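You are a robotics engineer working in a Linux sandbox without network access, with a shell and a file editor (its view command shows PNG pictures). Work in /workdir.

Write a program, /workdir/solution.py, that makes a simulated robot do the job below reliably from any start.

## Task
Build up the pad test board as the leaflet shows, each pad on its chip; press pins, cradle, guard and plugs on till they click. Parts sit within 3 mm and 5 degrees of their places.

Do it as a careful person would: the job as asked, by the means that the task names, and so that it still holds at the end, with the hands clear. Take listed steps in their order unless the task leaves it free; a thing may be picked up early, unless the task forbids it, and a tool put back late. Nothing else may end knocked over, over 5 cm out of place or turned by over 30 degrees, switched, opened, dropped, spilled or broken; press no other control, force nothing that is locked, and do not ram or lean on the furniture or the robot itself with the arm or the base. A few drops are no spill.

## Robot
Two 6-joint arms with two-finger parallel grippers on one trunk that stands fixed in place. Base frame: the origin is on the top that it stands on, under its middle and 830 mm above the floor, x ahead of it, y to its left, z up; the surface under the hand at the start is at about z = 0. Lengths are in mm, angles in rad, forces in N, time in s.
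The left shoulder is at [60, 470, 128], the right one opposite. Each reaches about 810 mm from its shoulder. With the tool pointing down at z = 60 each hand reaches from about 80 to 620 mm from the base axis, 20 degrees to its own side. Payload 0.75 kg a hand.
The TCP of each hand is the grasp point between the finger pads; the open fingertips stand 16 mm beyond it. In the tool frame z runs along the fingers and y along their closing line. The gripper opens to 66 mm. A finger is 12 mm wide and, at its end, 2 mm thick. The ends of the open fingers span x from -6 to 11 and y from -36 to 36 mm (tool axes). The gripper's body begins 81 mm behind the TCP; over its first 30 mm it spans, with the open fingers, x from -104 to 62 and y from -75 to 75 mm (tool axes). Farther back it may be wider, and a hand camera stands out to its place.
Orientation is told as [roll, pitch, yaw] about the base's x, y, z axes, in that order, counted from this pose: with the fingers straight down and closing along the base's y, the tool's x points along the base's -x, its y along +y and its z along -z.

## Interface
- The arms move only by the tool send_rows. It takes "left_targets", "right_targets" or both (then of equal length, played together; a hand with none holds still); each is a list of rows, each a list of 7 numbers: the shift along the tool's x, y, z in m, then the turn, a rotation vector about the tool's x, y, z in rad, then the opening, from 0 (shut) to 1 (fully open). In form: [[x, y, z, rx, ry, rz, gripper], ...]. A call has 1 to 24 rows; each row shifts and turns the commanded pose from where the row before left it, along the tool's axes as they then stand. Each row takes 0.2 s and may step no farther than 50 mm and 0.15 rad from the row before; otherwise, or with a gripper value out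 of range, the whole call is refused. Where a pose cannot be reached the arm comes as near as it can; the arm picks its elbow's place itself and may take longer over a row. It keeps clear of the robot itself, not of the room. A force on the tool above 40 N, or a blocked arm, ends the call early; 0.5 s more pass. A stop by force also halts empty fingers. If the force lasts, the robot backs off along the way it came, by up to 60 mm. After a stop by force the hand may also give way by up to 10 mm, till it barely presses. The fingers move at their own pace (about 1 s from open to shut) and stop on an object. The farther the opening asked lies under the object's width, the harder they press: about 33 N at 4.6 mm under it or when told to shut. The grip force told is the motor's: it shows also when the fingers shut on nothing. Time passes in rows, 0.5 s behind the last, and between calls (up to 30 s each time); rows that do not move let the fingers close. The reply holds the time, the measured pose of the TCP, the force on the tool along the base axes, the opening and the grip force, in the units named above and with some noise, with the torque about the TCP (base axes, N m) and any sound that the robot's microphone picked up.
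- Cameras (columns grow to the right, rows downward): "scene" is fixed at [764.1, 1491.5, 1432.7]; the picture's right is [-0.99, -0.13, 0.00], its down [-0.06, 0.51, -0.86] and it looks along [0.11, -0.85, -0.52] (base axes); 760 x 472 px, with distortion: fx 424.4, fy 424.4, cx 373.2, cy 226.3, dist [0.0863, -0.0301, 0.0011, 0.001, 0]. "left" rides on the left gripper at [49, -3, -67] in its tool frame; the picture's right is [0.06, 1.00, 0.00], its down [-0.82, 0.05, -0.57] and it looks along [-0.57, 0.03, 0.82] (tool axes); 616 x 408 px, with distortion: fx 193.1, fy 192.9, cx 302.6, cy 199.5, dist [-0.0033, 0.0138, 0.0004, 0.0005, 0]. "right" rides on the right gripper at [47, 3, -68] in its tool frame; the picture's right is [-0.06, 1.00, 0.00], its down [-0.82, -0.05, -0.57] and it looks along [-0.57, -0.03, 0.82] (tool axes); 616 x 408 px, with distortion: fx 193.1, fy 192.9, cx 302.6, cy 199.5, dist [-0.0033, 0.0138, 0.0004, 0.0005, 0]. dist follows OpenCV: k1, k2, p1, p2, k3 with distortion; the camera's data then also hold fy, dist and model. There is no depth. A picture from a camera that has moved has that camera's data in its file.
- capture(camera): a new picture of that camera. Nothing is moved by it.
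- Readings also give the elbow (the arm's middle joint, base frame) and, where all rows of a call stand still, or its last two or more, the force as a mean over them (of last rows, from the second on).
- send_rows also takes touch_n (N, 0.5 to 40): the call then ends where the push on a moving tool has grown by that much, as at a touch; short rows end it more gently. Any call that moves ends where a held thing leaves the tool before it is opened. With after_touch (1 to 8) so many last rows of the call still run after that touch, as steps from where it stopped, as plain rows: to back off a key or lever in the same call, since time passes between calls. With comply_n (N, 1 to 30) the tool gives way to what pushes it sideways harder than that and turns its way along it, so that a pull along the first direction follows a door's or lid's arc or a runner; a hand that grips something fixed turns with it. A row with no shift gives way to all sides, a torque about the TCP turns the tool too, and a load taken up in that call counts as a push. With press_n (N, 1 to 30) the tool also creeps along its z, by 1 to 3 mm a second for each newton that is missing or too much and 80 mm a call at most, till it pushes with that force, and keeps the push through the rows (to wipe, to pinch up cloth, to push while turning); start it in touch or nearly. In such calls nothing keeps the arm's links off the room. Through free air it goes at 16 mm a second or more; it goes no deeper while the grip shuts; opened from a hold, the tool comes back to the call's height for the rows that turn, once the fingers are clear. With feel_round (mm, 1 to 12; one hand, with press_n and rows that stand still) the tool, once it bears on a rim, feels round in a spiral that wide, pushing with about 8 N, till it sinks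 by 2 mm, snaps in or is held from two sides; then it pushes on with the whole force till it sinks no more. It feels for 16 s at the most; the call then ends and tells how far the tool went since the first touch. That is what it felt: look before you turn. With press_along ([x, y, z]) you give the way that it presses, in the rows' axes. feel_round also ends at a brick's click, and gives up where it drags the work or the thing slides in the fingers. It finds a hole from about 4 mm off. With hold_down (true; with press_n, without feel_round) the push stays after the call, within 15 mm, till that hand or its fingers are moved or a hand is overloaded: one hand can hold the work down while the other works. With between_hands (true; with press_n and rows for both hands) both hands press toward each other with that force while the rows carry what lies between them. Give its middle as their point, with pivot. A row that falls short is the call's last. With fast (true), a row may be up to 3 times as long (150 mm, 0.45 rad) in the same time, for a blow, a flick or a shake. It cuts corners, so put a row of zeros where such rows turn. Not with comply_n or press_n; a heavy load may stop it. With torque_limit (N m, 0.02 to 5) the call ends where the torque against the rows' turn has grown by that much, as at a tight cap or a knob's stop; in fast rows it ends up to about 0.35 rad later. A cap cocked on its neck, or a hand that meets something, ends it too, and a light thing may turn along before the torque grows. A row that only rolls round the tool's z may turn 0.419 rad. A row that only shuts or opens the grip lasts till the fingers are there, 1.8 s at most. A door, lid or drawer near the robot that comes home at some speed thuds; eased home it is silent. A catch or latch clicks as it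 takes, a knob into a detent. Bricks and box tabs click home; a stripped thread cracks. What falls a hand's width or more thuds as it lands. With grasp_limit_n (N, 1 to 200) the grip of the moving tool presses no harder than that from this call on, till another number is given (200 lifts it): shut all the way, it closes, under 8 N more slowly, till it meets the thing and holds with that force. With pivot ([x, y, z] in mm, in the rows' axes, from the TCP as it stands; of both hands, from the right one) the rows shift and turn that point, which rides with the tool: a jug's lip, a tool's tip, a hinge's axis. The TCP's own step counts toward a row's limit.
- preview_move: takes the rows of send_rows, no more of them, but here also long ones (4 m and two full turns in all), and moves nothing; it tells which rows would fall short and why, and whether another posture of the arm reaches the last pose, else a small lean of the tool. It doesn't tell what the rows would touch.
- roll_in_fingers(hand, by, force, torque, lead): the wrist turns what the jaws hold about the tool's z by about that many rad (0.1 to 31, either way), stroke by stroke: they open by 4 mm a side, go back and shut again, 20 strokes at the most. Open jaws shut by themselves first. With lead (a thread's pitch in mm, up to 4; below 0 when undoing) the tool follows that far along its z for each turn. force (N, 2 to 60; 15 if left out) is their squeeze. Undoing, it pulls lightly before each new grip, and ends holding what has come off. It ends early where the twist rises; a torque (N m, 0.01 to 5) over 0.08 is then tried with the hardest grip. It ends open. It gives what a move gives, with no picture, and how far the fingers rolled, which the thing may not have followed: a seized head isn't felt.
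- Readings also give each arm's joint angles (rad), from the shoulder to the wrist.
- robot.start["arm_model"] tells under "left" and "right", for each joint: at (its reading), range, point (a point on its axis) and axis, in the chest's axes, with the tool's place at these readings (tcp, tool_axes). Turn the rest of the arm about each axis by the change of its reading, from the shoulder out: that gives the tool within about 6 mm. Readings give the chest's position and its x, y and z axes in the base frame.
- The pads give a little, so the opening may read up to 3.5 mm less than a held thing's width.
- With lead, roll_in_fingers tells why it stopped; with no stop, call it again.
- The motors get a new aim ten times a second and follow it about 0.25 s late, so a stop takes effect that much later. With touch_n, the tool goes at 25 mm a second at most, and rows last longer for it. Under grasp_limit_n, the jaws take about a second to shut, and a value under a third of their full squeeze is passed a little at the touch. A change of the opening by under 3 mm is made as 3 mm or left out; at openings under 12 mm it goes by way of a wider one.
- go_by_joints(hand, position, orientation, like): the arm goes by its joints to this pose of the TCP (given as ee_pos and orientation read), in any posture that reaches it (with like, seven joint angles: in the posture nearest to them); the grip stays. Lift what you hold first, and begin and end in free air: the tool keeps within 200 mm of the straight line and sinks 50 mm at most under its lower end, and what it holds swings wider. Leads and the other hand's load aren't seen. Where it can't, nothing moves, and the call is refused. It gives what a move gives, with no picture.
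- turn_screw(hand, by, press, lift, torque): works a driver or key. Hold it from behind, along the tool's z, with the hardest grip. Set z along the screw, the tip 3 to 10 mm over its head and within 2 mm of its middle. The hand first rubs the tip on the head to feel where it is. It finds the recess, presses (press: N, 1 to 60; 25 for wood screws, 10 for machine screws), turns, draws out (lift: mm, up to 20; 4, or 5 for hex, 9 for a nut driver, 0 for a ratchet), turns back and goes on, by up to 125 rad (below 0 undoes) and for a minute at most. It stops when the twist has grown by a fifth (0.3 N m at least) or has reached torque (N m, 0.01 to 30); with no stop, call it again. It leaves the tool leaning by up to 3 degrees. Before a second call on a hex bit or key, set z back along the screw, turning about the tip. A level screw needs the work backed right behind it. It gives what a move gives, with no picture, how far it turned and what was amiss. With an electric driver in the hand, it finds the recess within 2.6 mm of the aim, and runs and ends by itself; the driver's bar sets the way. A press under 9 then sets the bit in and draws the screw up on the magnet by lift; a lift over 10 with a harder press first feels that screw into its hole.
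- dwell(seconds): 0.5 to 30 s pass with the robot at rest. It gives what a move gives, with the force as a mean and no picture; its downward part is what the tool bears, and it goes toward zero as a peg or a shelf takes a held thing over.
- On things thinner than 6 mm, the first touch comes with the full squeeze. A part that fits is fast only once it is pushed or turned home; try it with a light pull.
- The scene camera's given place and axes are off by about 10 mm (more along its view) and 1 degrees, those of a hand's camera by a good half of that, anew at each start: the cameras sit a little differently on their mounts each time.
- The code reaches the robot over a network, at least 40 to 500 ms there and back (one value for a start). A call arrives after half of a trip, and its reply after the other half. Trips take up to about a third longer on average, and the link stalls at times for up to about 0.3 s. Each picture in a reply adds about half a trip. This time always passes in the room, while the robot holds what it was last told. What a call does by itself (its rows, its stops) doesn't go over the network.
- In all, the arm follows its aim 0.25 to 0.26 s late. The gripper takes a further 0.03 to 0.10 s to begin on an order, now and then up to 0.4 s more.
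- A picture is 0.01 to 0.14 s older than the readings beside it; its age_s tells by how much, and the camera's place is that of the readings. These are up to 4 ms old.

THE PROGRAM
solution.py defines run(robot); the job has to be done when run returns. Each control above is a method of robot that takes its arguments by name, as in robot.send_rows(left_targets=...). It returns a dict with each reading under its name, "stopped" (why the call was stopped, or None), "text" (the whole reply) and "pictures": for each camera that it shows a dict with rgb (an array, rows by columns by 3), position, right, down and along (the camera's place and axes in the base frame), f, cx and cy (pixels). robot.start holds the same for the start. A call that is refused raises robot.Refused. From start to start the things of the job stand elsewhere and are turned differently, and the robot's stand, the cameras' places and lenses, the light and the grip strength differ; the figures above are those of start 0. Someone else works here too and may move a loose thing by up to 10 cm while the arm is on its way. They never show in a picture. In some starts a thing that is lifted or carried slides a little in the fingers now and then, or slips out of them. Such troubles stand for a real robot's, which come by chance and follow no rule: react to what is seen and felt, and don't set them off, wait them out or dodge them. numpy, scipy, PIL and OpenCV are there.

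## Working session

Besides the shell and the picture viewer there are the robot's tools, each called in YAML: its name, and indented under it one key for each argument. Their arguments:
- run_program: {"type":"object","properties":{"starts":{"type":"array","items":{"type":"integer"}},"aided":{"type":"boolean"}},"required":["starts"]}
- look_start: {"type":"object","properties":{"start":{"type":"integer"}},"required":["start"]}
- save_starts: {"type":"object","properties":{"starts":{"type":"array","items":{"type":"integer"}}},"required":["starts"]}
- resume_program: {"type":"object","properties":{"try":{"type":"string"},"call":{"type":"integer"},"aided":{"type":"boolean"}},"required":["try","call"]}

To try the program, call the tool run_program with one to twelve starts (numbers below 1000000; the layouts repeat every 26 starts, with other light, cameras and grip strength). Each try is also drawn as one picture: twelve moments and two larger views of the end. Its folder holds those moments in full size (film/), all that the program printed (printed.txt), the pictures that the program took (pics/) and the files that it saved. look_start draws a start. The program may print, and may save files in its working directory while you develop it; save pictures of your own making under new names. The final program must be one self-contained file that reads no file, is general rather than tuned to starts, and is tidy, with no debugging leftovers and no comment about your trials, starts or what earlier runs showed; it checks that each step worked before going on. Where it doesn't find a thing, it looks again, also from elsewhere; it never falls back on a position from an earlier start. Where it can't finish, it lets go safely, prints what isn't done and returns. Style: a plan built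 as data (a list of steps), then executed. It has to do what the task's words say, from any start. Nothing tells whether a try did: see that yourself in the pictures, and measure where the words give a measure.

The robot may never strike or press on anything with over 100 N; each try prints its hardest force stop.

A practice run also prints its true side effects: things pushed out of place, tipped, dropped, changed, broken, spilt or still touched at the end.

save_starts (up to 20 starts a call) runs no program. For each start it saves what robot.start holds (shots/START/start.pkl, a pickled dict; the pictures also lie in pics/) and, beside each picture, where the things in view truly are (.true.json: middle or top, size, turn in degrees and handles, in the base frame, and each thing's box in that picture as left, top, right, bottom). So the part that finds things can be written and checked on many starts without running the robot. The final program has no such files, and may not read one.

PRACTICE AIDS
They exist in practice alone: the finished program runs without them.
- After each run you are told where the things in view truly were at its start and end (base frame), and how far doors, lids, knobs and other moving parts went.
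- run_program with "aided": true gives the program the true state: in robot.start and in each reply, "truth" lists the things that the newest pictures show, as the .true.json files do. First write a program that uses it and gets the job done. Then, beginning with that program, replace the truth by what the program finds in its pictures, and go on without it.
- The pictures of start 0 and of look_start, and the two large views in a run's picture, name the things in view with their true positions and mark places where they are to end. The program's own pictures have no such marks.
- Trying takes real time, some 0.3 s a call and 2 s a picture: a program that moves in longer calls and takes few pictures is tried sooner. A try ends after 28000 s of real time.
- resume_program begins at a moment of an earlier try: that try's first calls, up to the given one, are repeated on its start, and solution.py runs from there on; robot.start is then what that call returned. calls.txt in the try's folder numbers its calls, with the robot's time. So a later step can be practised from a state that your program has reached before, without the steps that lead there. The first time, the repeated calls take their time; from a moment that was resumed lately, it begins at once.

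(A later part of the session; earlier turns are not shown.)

View /workdir/v/vv.png

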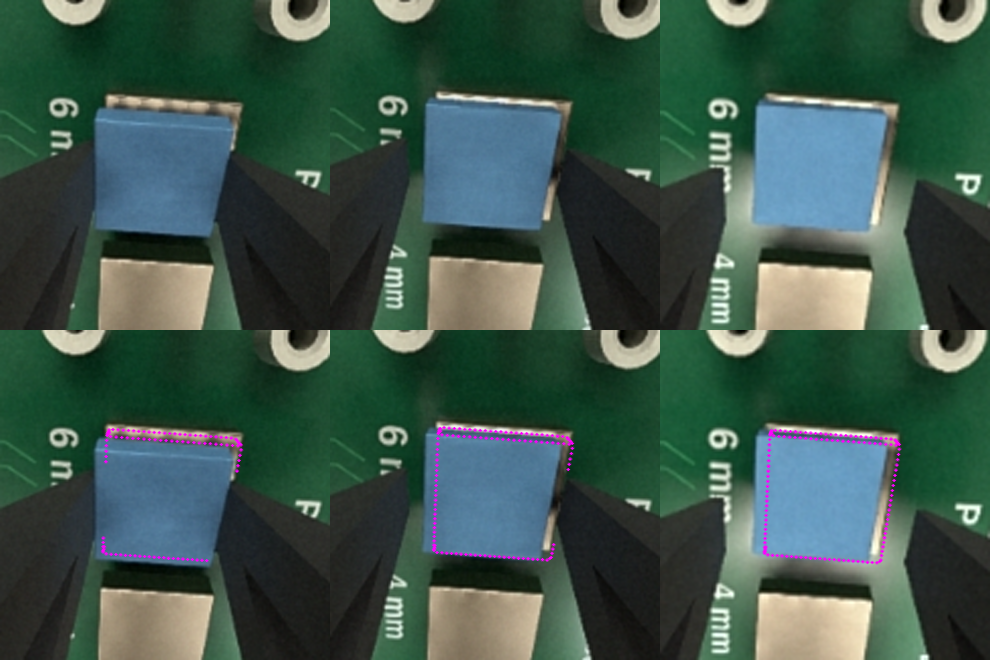

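```bash
cd /workdir; wc -l src/*.py; cat build.sh
```

```text
    91 src/a_geom.py
    73 src/b_kin.py
   108 src/c_shape.py
   164 src/d_shot.py
   101 src/e_parts.py
   112 src/e_qkinds.py
   158 src/f_arm.py
    99 src/g_calib.py
   187 src/h_bench.py
   138 src/i_plan.py
   172 src/j_scene.py
   217 src/k_grasp.py
    62 src/l_moves.py
   159 src/m_survey.py
    89 src/n_stock.py
   310 src/o_mount.py
    72 src/z_plan.py
  2312 total
#!/bin/sh
# build.sh            : final solution.py (lines marked #D stripped)
# build.sh d [run step [last]] : debug build, optionally resuming from runs/<run>/state_<step>.pkl
cd /workdir
if [ "$1" = d ]; then
  R=None; [ -n "$2" ] && R="('$2',$3,${4:-99})"
  { cat x/dbg0.py; echo "RESUME=$R; QUIET=${QUIET:-1}"; cat src/*.py x/dbg1.py $EXTRA; } > solution.py
else
  cat src/*.py | grep -v '#D$' > solution.py
fi
python -c "import ast;ast.parse(open('/workdir/solution.py').read())"
```

```bash
cd /workdir; cat src/o_mount.py
```

```text
# ---------------------------------------------------------------- picking up and setting down

def lose(scene, thing, reason):
    scene.things = [each for each in scene.things if each is not thing]
    scene.last_seen = thing.centre
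    raise Setback(f"the {thing.kind.name} {reason}")


def approach(scene, thing, move):
    """Bring the open hand to just before a grasp, and look whether the part is there."""
    arm, kind = move.arm, thing.kind
    make_way(scene, arm)
    grasp = arm.link.forward(move.pick)
    back = 35 + max(kind.size) / 4
    for up, behind in ((10, back), (30, back), (50, back), (50, 20), (60, 0), (35, 0)):
        q, reach = arm.link.solve(shift(z=up) @ grasp @ shift(z=-behind))
        if within_reach(q, reach) and scene.room(arm, q, OPEN).min() > 4:
            break
    if arm.width != OPEN:
        arm.grip(OPEN)
    go(scene, arm, q)
    shots = look_aside(scene, arm)
    arm.follow([q])
    shots.append(arm.look())
    found = [each for each in scene.recognise(shots, kind, thing.centre, 15, [thing])
             if not scene.taken(apply(each[1], kind.head), [thing])]
    keep(shots, kind, found[0][1] if found else thing.pose)  #D
    note("approach", kind.name, np.array([each[0] for each in found]))  #D
    if not found or found[0][0] < LIKELY - 0.1:
        lose(scene, thing, "isn't where it was")
    near = [each for each in found if each[0] > 0.7 * found[0][0]]
    thing.pose = min(near, key=lambda each: norm(apply(each[1], kind.head) - apply(thing.pose, kind.head)))[1]
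    check_truth(thing)  #D


def prepare(scene, things, seat):
    """Go up to whichever of the things is easiest to bring to the seat; gives it and what to do with it."""
    for arm in scene.arms:
        park(scene, arm)
    options = []
    for thing in sorted(things, key=lambda each: min(square_picks(scene, arm, each, each.pose).costs.min() for arm in scene.arms)):
        options.append((thing, choose_move(scene, thing, seat, limit=min((move.cost for _, move in options), default=np.inf))))
    thing, move = min(options, key=lambda pair: pair[1].cost)
    for _ in range(3):
        note("move", thing.kind.name, type(move).__name__, move.arm.name, move.cost, move.goal is seat)  #D
        if np.isinf(move.cost):
            lose(scene, thing, "can't be grasped")
        approach(scene, thing, move)
        planned, move = move, choose_move(scene, thing, seat, move)
        if move.cost < planned.cost + 2 * DETOUR and np.abs(move.pick - planned.pick).max() < 0.55:
            note("then", type(move).__name__, move.cost, move.goal is seat)  #D
            return thing, move
        if move.cost > planned.cost + 2 * DETOUR:
            move = choose_move(scene, thing, seat)
    raise Setback(f"the {thing.kind.name} doesn't show clearly")


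def come_down(scene, thing, arm, q, opening):
    """Set the fingers down at a posture beside a part; gives the tool's pose there."""
    target = arm.link.forward(q)
    arm.grip(opening)
    arm.line(shift(z=min(thing.kind.size[2], 30) / 2 + 20) @ target, 10)
    arm.settle(target, FINGERTIP, across=0.8, tries=14)
    arm.relax()
    left = arm.error(target, FINGERTIP)[2]
    note("at", left, apply(inverse(target) @ arm.tool, FINGERTIP) - FINGERTIP, np.arccos(-target[2, 2]) / DEG, opening, arm.force)  #D
    if left > 4:
        give_up(scene, thing, arm, q, "can't be got at")
    return target


def give_up(scene, thing, arm, q, reason):
    arm.failures.append(q)
    arm.line(shift(z=40) @ arm.tool, 10)
    lose(scene, thing, reason)


def nudge(scene, thing, push):
    """Push a part along with shut fingers."""
    arm = push.arm
    start = come_down(scene, thing, arm, push.pick, 0)
    for target in between(start, shift(*push.way) @ start, 6):
        if not arm.creep(target, FINGERTIP, 8, 0.6, 0) or norm(arm.error(target, FINGERTIP)) > 14:
            break
    note("nudged", arm.error(shift(*push.way) @ start, FINGERTIP), arm.force)  #D
    arm.line(shift(*-4 * unit(push.way[:2]), 40) @ arm.tool, 8)
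    thing.pose = push.goal


def take(scene, thing, move, seat):
    arm, kind = move.arm, thing.kind
    grasp = come_down(scene, thing, arm, move.pick, move.opening)
    arm.grip(0, grasp_limit_n=kind.squeeze)
    note("shut", arm.opening)  #D
    least, most = kind.width - 4, kind.width + 1.1
    if move.goal is not seat:
        least, most = 1.5 if kind.round else least, most + 2
    if not least < arm.opening < most:
        arm.grip(max(move.opening, arm.opening + 4))
        give_up(scene, thing, arm, move.pick, "isn't between the fingers")
    scene.things.remove(thing)
    arm.load = Thing(kind, shift(*(inverse(arm.tool) @ grasp)[:3, 3] * (1, 0, 1)) @ inverse(move.hold))
    arm.load.seat, arm.load.girth = arm.load.pose, arm.opening
    arm.line(shift(z=20) @ grasp, 5)
    check_load(scene, arm)


def check_load(scene, arm, shot=None):
    """Make sure that the hand still has its part, and see how that lies in the fingers."""
    load = arm.load
    if arm.opening < max(load.girth - 4, 1):
        arm.load, scene.last_seen = None, apply(arm.tool, FINGERTIP)
        raise Setback(f"the {load.kind.name} slipped out of the fingers")
    if shot:
        shot.blockers = []
        sigma = spread((1.2, 0.3, 1.2), (0.7, 5 if load.kind.round else 3, 0.7))
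        fit = best_fit([shot], load.kind, [shot.tool @ load.pose], sigma, scene.rng, 2, 8)
        if fit.score < 0.45:
            wider = best_fit([shot], load.kind, [shot.tool @ load.pose], 4 * sigma, scene.rng, 6, 24, 0.6)
            fit = wider if wider.score > fit.score + 0.12 else fit
        keep([shot], load.kind, fit.pose)  #D
        if fit.score > 0.3:
            load.pose = weigh_depth(arm, inverse(shot.tool) @ fit.pose)
        note("held", fit.score, fit.count, to_twist(inverse(shot.tool @ load.seat) @ fit.pose) / spread(1, 1), (inverse(load.seat) @ load.pose)[:3, 3])  #D


def weigh_depth(arm, seen):
    """One picture tells poorly how far off a small part is: there, trust the grasp unless the part has slid."""
    load = arm.load
    middle = apply(seen, load.kind.head)
    line, slide = unit(middle - arm.lens[:3, 3]), middle - apply(load.seat, load.kind.head)
    doubt = 0.6 + np.square(np.cross(slide, line)).sum()
    blur = np.square(32 / load.kind.width)
    return shift(*-line * (slide @ line) * blur / (blur + doubt)) @ seen


def leaving(scene, arm, where, slack):
    """The best way for the hand to leave its part at a pose, or at one that is as good."""
    load, arm.load = arm.load, None
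    best = hold_costs(scene, arm, load.kind, where, [inverse(load.pose)], [load.girth + 6], (), slack)
    arm.load = load
    return best.costs[0], arm.link.forward(best.postures[0]) @ load.pose


def placing(scene, arm, where):
    cost, where = leaving(scene, arm, where, 4)
    if np.isinf(cost):
        raise Setback(f"the {arm.load.kind.name} is held awkwardly")
    return where


def release(scene, arm, where):
    """Let go of the part, which now lies at this pose, and draw the hand up and back."""
    thing = Thing(arm.load.kind, where)
    arm.relax()
    arm.grip(arm.opening + 7, grasp_limit_n=200)
    arm.load = None
    scene.things.append(thing)
    arm.line(shift(z=22) @ arm.tool, 5)
    return thing


def set_down(scene, arm, spot):
    """Lay down what the hand holds at a free spot."""
    spot = placing(scene, arm, spot)
    target = spot @ inverse(arm.load.pose)
    go(scene, arm, arm.link.solve(shift(z=15) @ target)[0])
    check_load(scene, arm)
    arm.settle(shift(z=4) @ target, FINGERTIP, across=2, tries=3)
    arm.lower(target, FINGERTIP, 9, -1)
    check_load(scene, arm)
    release(scene, arm, spot)


def put_by(scene, arm):
    """Lay down what the hand holds at the best free spot, if need be just as it hangs."""
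    kind = arm.load.kind
    hanging = pose(DOWNWARD) @ arm.load.pose
    hanging = shift(*-apply(hanging, kind.middle)[:2], -min(apply(hanging, kind.skin)[:, 2].min(), -FINGERTIP[2])) @ hanging
    for attitude in (kind.rests[0], hanging):
        spots = [spot @ inverse(kind.rests[0]) @ attitude for spot in free_spots(scene, arm.load)[:80]]
        costs = [leaving(scene, arm, spot, 2)[0] + norm(spot[:3, 3] - scene.board.centre) / 200 for spot in spots]
        if np.isfinite(costs).any():
            return set_down(scene, arm, spots[np.argmin(costs)])
    raise Setback(f"there is no free spot for the {kind.name}")


# ---------------------------------------------------------------- mounting parts

# Where to try a part when it doesn't go in, in mm from where its place seems to be.
TRIALS = [(0, 0)] * 2 + [(radius * np.cos(angle), radius * np.sin(angle))
                         for radius, count in ((1.1, 6), (2.2, 8)) for angle in np.arange(count) * 2 * np.pi / count]


def see_board(scene, arm, shots):
    """Note where the pictures put the board with all that is mounted on it; True if they show it."""
    for shot in scene.screen(shots, scene.board, *scene.mounted):
        shot.blockers += [(arm.load.kind.shape, shot.tool @ arm.load.pose)] if arm.load else []
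    fit = best_fit(shots, scene.assembly, [scene.board.pose], spread(2, 0.6), scene.rng, 2, 8, 0.55)
    note("board", fit.score, fit.count, to_twist(inverse(scene.board.pose) @ fit.pose) / spread(1, 1))  #D
    if fit.score > 0.42 and fit.count > 60:
        scene.place_board(fit.pose)
    return fit.score > 0.42


def find_board_again(scene, arm):
    """Look for a board that isn't where it was."""
    shots = [shot for _ in range(3) for shot in look_at(scene, arm, scene.board.centre, 330, [scene.board], True)]
    scene.screen(shots, scene.board, *scene.mounted)
    level = flat(*scene.board.pose[:2, 3], 0, heading(scene.board.pose))
    guesses = [level] + [guess for shot in shots for guess in green_patches(shot)]
    fit = best_fit(shots, scene.assembly, guesses, spread((15, 15, 1), (0.3, 0.3, 5)), scene.rng, 6, 20, 0.55)
    note("board again", fit.score, to_twist(inverse(scene.board.pose) @ fit.pose) / spread(1, 1))  #D
    if fit.score > 0.4:
        scene.place_board(fit.pose)
    raise Setback("the board wasn't where it had been")


def see_seat(scene, arm, part, seat, shots):
    """The pose of a seat, given in the board's frame, by the pictures."""
    check_load(scene, arm, shots[-1])
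    if not see_board(scene, arm, shots):
        find_board_again(scene, arm)
    for host in scene.of(part.host):
        fit = fit_shape(shots, host.kind.shape, host.pose, spread(0.6, 0.4), (2.5, 2, 1.5))
        note("host", fit.score, fit.count, to_twist(inverse(host.pose) @ fit.pose) / spread(1, 1))  #D
        return fit.pose @ inverse(host.seat) @ seat
    return scene.board.pose @ seat


def put_in(scene, arm, part):
    """Bring the held part over its seat, guide it in and push it home; gives whether it clicked."""
    seat = inverse(scene.board.pose) @ placing(scene, arm, scene.board.pose @ shift(*part.seat))
    hover = shift(z=part.entry + 18) @ scene.board.pose @ seat @ inverse(arm.load.pose)
    go(scene, arm, arm.link.solve(hover)[0])
    check_load(scene, arm)
    shots = look_aside(scene, arm, 30 + part.kind.width / 2)
    arm.line(hover, 15)
    place = see_seat(scene, arm, part, seat, shots + [arm.look()])
    place = placing(scene, arm, place)
    seat = inverse(scene.board.pose) @ place
    seat = flat(*part.seat, heading(seat) if part.kind.round else np.round(heading(seat) / (np.pi / 2)) * np.pi / 2)
    clicks = arm.clicks
    span = part.kind.size[0] / 2
    for trial, offset in enumerate(TRIALS):
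        for above, across in ((6, 1), (1.3, 0.35)):
            target, point = shift(*offset) @ place @ inverse(arm.load.pose), arm.load.pose[:3, 3]
            start = shift(z=part.entry + above) @ target
            done = arm.settle(start, point, span, across, 14)
            note("over", done, apply(arm.tool, point) - apply(start, point))  #D
            if above > 2 and trial < 2 and part.kind.size[0] < 50:
                place = see_seat(scene, arm, part, seat, [arm.look()])
        left = part.entry and arm.lower(target, point, 11, -0.5, span)
        note("in", trial, left, apply(arm.tool, point) - apply(target, point))  #D
        if not part.entry or left < part.entry - 3.5:
            break
        arm.relax()
        check_load(scene, arm)
        arm.line(shift(z=part.entry + 10) @ target, 5)
    else:
        arm.line(hover, 8)
        raise Setback(f"the {part.kind.name} doesn't go in")
    if part.push and arm.clicks == clicks:
        left = arm.lower(target, point, part.push, -6, span, 1.0)
        note("pushed", left, arm.clicks - clicks, arm.force, apply(arm.tool, point) - apply(target, point))  #D
    check_load(scene, arm)
    return release(scene, arm, place), seat, arm.clicks > clicks


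def see_mounted(scene, arm, thing, seat):
    """How the part lies in its seat: the twist from there, or None if it isn't near."""
    for step in (shift(z=25) @ arm.tool @ shift(z=-25), shift(z=25) @ arm.tool):
        q, reach = arm.link.solve(step)
        if within_reach(q, reach) and scene.room(arm, q, OPEN).min() > 3:
            arm.follow([q])
            break
    arm.grip(OPEN)
    shots = [arm.look()] + look_aside(scene, arm)
    see_board(scene, arm, shots)
    scene.screen(shots, thing)
    sigma = spread((1.5, 1.5, 0.05), (0.1, 0.1, 0.01 if thing.kind.round else 2))
    fit = best_fit(shots, thing.kind, [scene.board.pose @ seat], sigma, scene.rng, 3, 10, 0.6)
    keep(shots, thing.kind, fit.pose)  #D
    note("mounted", fit.score, fit.count, to_twist(inverse(scene.board.pose @ seat) @ fit.pose) / spread(1, 1))  #D
    thing.pose = fit.pose
    return to_twist(inverse(scene.board.pose @ seat) @ fit.pose) if fit.score > 0.35 else None


def mount(scene, part):
    """Fetch a part and mount it on the board."""
    for _ in range(5):
        seat = scene.board.pose @ shift(*part.seat)
        thing, move = prepare(scene, find(scene, part.kind), seat)
        if isinstance(move, Push):
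            nudge(scene, thing, move)
            continue
        take(scene, thing, move, seat)
        if move.goal is seat:
            break
        set_down(scene, move.arm, move.goal)
    else:
        raise Setback(f"the {part.kind.name} can't be brought to its place")
    thing, seat, clicked = put_in(scene, move.arm, part)
    error = see_mounted(scene, move.arm, thing, seat)
    seated = error is not None and norm(error[:2]) < 2.2 and abs(error[2]) < 2.2 and abs(error[5]) < 3.5 * DEG
    if not (clicked or seated):
        raise Setback(f"the {part.kind.name} doesn't sit right")
    scene.add_mounted(thing, shift(*part.seat))
```

```bash
cd /workdir; cat src/f_arm.py src/z_plan.py
```

```text
# ---------------------------------------------------------------- arm control

OPEN = 66.0
STIFFNESS = np.array([160, 220, 250, 55, 115, 15]) * 1000
# How far a small step of each joint may miss (rad) when it goes on the way it went, and when it turns back.
SCATTER_ON = np.array([0.3, 0.7, 0.5, 1.2, 0.9, 1.5]) / 1000
SCATTER_BACK = np.array([0.6, 4.0, 1.5, 2.0, 1.5, 2.5]) / 1000


def play(q):
    """How far each joint's aim has to lead it before its friction lets it move."""
    lean = max(np.sin(q[1]), -0.4)
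    return np.array([2.5, 16.5 + 12 * lean, 5 - 2 * lean, 2, 2.8, 3]) / 1000


def sag(q):
    """Where each joint's aim lies from the joint when it just bears the arm's weight."""
    return np.array([0, -15 - 23 * max(np.sin(q[1]), -0.4), -9, 0, 0, 0]) / 1000


class Arm:
    """One arm: what it reads, what its motors aim at, and how both differ from the truth."""

    def __init__(self, robot, name):
        self.robot, self.name = robot, name
        self.told = Linkage(robot.start["arm_model"][name], robot.start["chest position"])
        self.link, self.width, self.load, self.clicks = copy.copy(self.told), OPEN, None, 0
        self.mount = inverse(self.read(robot.start)) @ camera_pose(robot.start["pictures"][name])
        self.lens, self.aim, self.strain = self.mount, self.q + sag(self.q), np.zeros(6)
        self.failures = []

    def read(self, reply):
        orientation = Rotation.from_euler("xyz", reply[self.name + "_orientation"]).as_matrix()
        tool = pose(orientation @ DOWNWARD, reply[self.name + "_ee_pos"])
        self.q = self.told.solve(tool)[0]
        self.opening = reply[self.name + "_opening"]
        self.force = np.array(reply[self.name + "_ft_force"])
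        self.reply = reply
        self.clicks += "snap" in reply["text"] or "click" in reply["text"]
        heard(self, reply)  #D
        return tool

    @property
    def tool(self):
        return self.link.forward(self.q)

    @property
    def lead(self):
        """How far each joint's aim lies ahead of it, against friction or against what the tool touches."""
        return self.aim - self.q - sag(self.q)

    def send(self, aims, rest=1, **options):
        """Take the motors' aim through these joint angles, then rest; False if it was cut short."""
        steps = []
        for aim in aims:
            for count in itertools.count(1):
                poses = self.told.forward(np.linspace(self.aim, aim, count + 1))
                moves = np.array([to_twist(inverse(a) @ b) for a, b in zip(poses, poses[1:])])
                if norm(moves[:, :3], axis=1).max() < 48 and norm(moves[:, 3:], axis=1).max() < 0.145:
                    break
            steps.extend(moves)
            self.aim = aim
        rows = [[*(step[:3] / 1000).tolist(), *step[3:].tolist(), float(self.width / OPEN)]
                for step in steps + [np.zeros(6)] * rest]
        for first in range(0, len(rows), 24):
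            self.read(self.robot.send_rows(**{self.name + "_targets": rows[first:first + 24]}, **options))
            if self.reply["stopped"] or "out of reach" in self.reply["text"]:
                self.aim = self.q + (0 if self.reply["stopped"] else sag(self.q))
                return False
        return True

    def follow(self, path, rest=1, **options):
        """Go through joint angles, leading each joint by its play."""
        path, lead, aims = np.vstack([self.q, path]), self.lead, []
        for before, after in zip(path, path[1:]):
            lead = np.where(np.abs(after - before) > 3e-4, np.sign(after - before) * play(after), 0.6 * lead)
            aims.append(after + sag(after) + lead)
        if not self.send(aims, rest, **options):
            return False
        if np.abs(path[-1] - path[0]).max() > 0.1:
            self.aim = self.q + sag(self.q) + 0.7 * lead
        return True

    def line(self, target, pace=25.0):
        """Move the tool straight to a pose, by pace mm a row."""
        return self.follow(self.link.solve(between(self.tool, target, pace))[0])

    def error(self, target, point):
        """How far a point of the tool lies from its place at the target pose."""
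        return apply(self.tool, point) - apply(target, point)

    def creep(self, target, point, span, leeway=0, push=None):
        """One small step that is likeliest to bring a point of the tool, and what lies span mm beside it, to its
        place at the target pose, give or take leeway mm. Joints that would only add scatter stay.

        With push, the point also leans down with that force; without, it is taken to move freely."""
        levers, axes = self.link.levers(self.q, apply(self.tool, point))
        tolerance = spread(np.array((0.15, 0.15, 0.3)) + leeway, (0.6, 0.6, 0.15 / span / DEG))
        matrix = np.hstack([levers, axes]).T / tolerance[:, None]
        error = np.r_[-self.error(target, point), to_twist(target @ inverse(self.tool))[3:]] / tolerance
        used = np.array(list(itertools.product((0, 1), repeat=6)))
        steps = np.linalg.pinv(matrix * used[:, None]) @ error
        scatter = used * np.where(steps * self.lead > 0, SCATTER_ON, SCATTER_BACK) * norm(matrix, axis=0)
        step = steps[(np.square(steps @ matrix.T - error) + np.square(scatter)).sum(1).argmin()]
        moving, limit = np.abs(step) > 3e-4, play(self.q)
        lead = np.where(moving, np.sign(step) * limit, 0.6 * np.clip(self.lead - self.strain, -limit, limit))
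        self.strain = -(push or 0) * levers[:, 2] / STIFFNESS
        if not self.send([self.q + 0.9 * step + sag(self.q) + lead + self.strain]):
            return False
        if push is None:
            self.aim = self.aim + 0.5 * moving * (lead - self.lead)
        return True

    def settle(self, target, point, span=8, across=0.3, tries=9):
        """Glide down to a pose in ever shorter steps, till a point of the tool is within across mm of its place."""
        for _ in range(tries):
            error, rotation = self.error(target, point), to_twist(target @ inverse(self.tool))[3:]
            trace(self, "settle", error, rotation / DEG, 1000 * self.lead, self.force)  #D
            if abs(error[2]) < max(across, 0.8) and np.hypot(norm(error[:2]), span * rotation[2]) < across:
                return True
            height = max(error[2] / 2 - 1, 0)
            if self.force[2] > 15 or not self.creep(shift(z=height) @ target, point, span, 0.2 * height):
                break
        return False

    def lower(self, target, point, force, until, span=8, stride=2.0):
        """Go straight down till a point of the tool is until mm above its place at the target pose, till something
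        clicks, or till it leans with that force on what holds it up; gives the height that is left."""
        clicks, push, height = self.clicks, max(self.force[2] - 12, 0), self.error(target, point)[2]
        for _ in range(40):
            if height < until + 0.3 or self.clicks > clicks or self.force[2] > force or push > force + 6:
                break
            before, down = height, min(stride, height - until + 0.5)
            moved = self.creep(shift(z=height - down) @ target, point, span, push=push)
            height = self.error(target, point)[2]
            trace(self, "lower", self.error(target, point), to_twist(target @ inverse(self.tool))[3:] / DEG, push, self.force)  #D
            push = max(push + 3.5 * np.clip(1 - 1.5 * (before - height) / down, -1, 1), 0)
            if not moved:
                break
        return height

    def relax(self):
        """Stop leaning on what lies under the tool."""
        if self.force[2] > 8:
            upward = np.sign(self.link.levers(self.q, self.tool[:3, 3])[0][:, 2]) * (0, 1, 1, 0, 1, 0)
            self.send(np.linspace(self.aim, self.q + sag(self.q) + 0.3 * upward * play(self.q), 3)[1:])
        self.strain = np.zeros(6)

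    def grip(self, width, **options):
        self.width = np.clip(width, 0, OPEN)
        return self.send([], **options)

    def look(self):
        self.read(self.robot.dwell(seconds=0.5))
        picture = self.robot.capture(camera=self.name)["pictures"][self.name]
        return Shot(picture, self, self.told.solve(camera_pose(picture) @ inverse(self.mount))[0])


# ---------------------------------------------------------------- the plan

# A part's seat is in the board's frame; entry is how far above it the part meets its guides, push the most
# force for its click (0: it is only laid in), host the part that it has to be lined up with.
Part = namedtuple("Part", "kind seat entry push host", defaults=[0, 0, None])
Step = namedtuple("Step", "what action details", defaults=[()])


def mounting(what, *part):
    return Step(what, mount, [Part(*part)])


PLAN = [
    Step("find the board, the trays and the leaflet", get_bearings),
    Step("make room for the arms", set_leaflet_aside),
    Step("find the parts", take_stock),
    mounting("lay the blue pad on its chip", BLUE_PAD, (-36, 12, 25.6)),
    mounting("lay the pink pad on its chip", PINK_PAD, (0, 12, 27.6)),
    mounting("lay the yellow pad on its chip", YELLOW_PAD, (36, 12, 23.6)),
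    mounting("set the heat sink on the pads", SINK, (0, 12, 31.6), 12.4),
    mounting("press the first pin in", PIN, (-66, -6, 22.6), 15, 33),
    mounting("press the second pin in", PIN, (66, 30, 22.6), 15, 33),
    mounting("press the third pin in", PIN, (66, -6, 22.6), 15, 33),
    mounting("press the fourth pin in", PIN, (-66, 30, 22.6), 15, 33),
    mounting("press the cradle on", CRADLE, (0, 12, 49.6), 12, 33),
    mounting("lay the first fan in", FAN, (-22, 12, 64.6), 8, 0, CRADLE),
    mounting("lay the second fan in", FAN, (22, 12, 64.6), 8, 0, CRADLE),
    mounting("press the guard on", GUARD, (0, 12, 72.6), 12, 33, CRADLE),
    mounting("press the red plug in", RED_PLUG, (-40, -39, 21.7), 10, 33),
    mounting("press the white plug in", WHITE_PLUG, (0, -39, 21.7), 10, 33),
    mounting("press the orange plug in", ORANGE_PLUG, (40, -39, 21.7), 10, 33),
]
TIDYING = [
    Step("put the leaflet back", put_leaflet_back),
    Step("take the hands away", lambda scene: [park(scene, arm) for arm in scene.arms]),
]
ATTEMPTS = 5


def recover(scene):
    """After a setback: ease off, rise a little and lay down what a hand still holds."""
    for arm in scene.arms:
        arm.relax()
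        if arm.tool[2, 3] < 130:
            arm.follow(at_height(arm.link, np.tile(arm.q, (4, 1)), arm.tool[2, 3] + np.linspace(8, 32, 4)))
        if arm.load:
            check_load(scene, arm)
            put_by(scene, arm)


def carry_out(scene, step):
    """Try a step until it has worked; False if it never did."""
    for attempt in range(ATTEMPTS):
        try:
            if attempt:
                recover(scene)
            step.action(scene, *step.details)
            return True
        except Setback as setback:
            print(f"{step.what}: {setback}")
    return False


def run(robot):
    scene = Scene([Arm(robot, name) for name in ("left", "right")])
    undone = list(PLAN)
    while undone and carry_out(scene, undone[0]):
        undone.pop(0)
    undone += [step for step in [Step("lay down what is held", recover)] + TIDYING if not carry_out(scene, step)]
    print("not done: " + "; ".join(step.what for step in undone) if undone else "The board is built up.")
```

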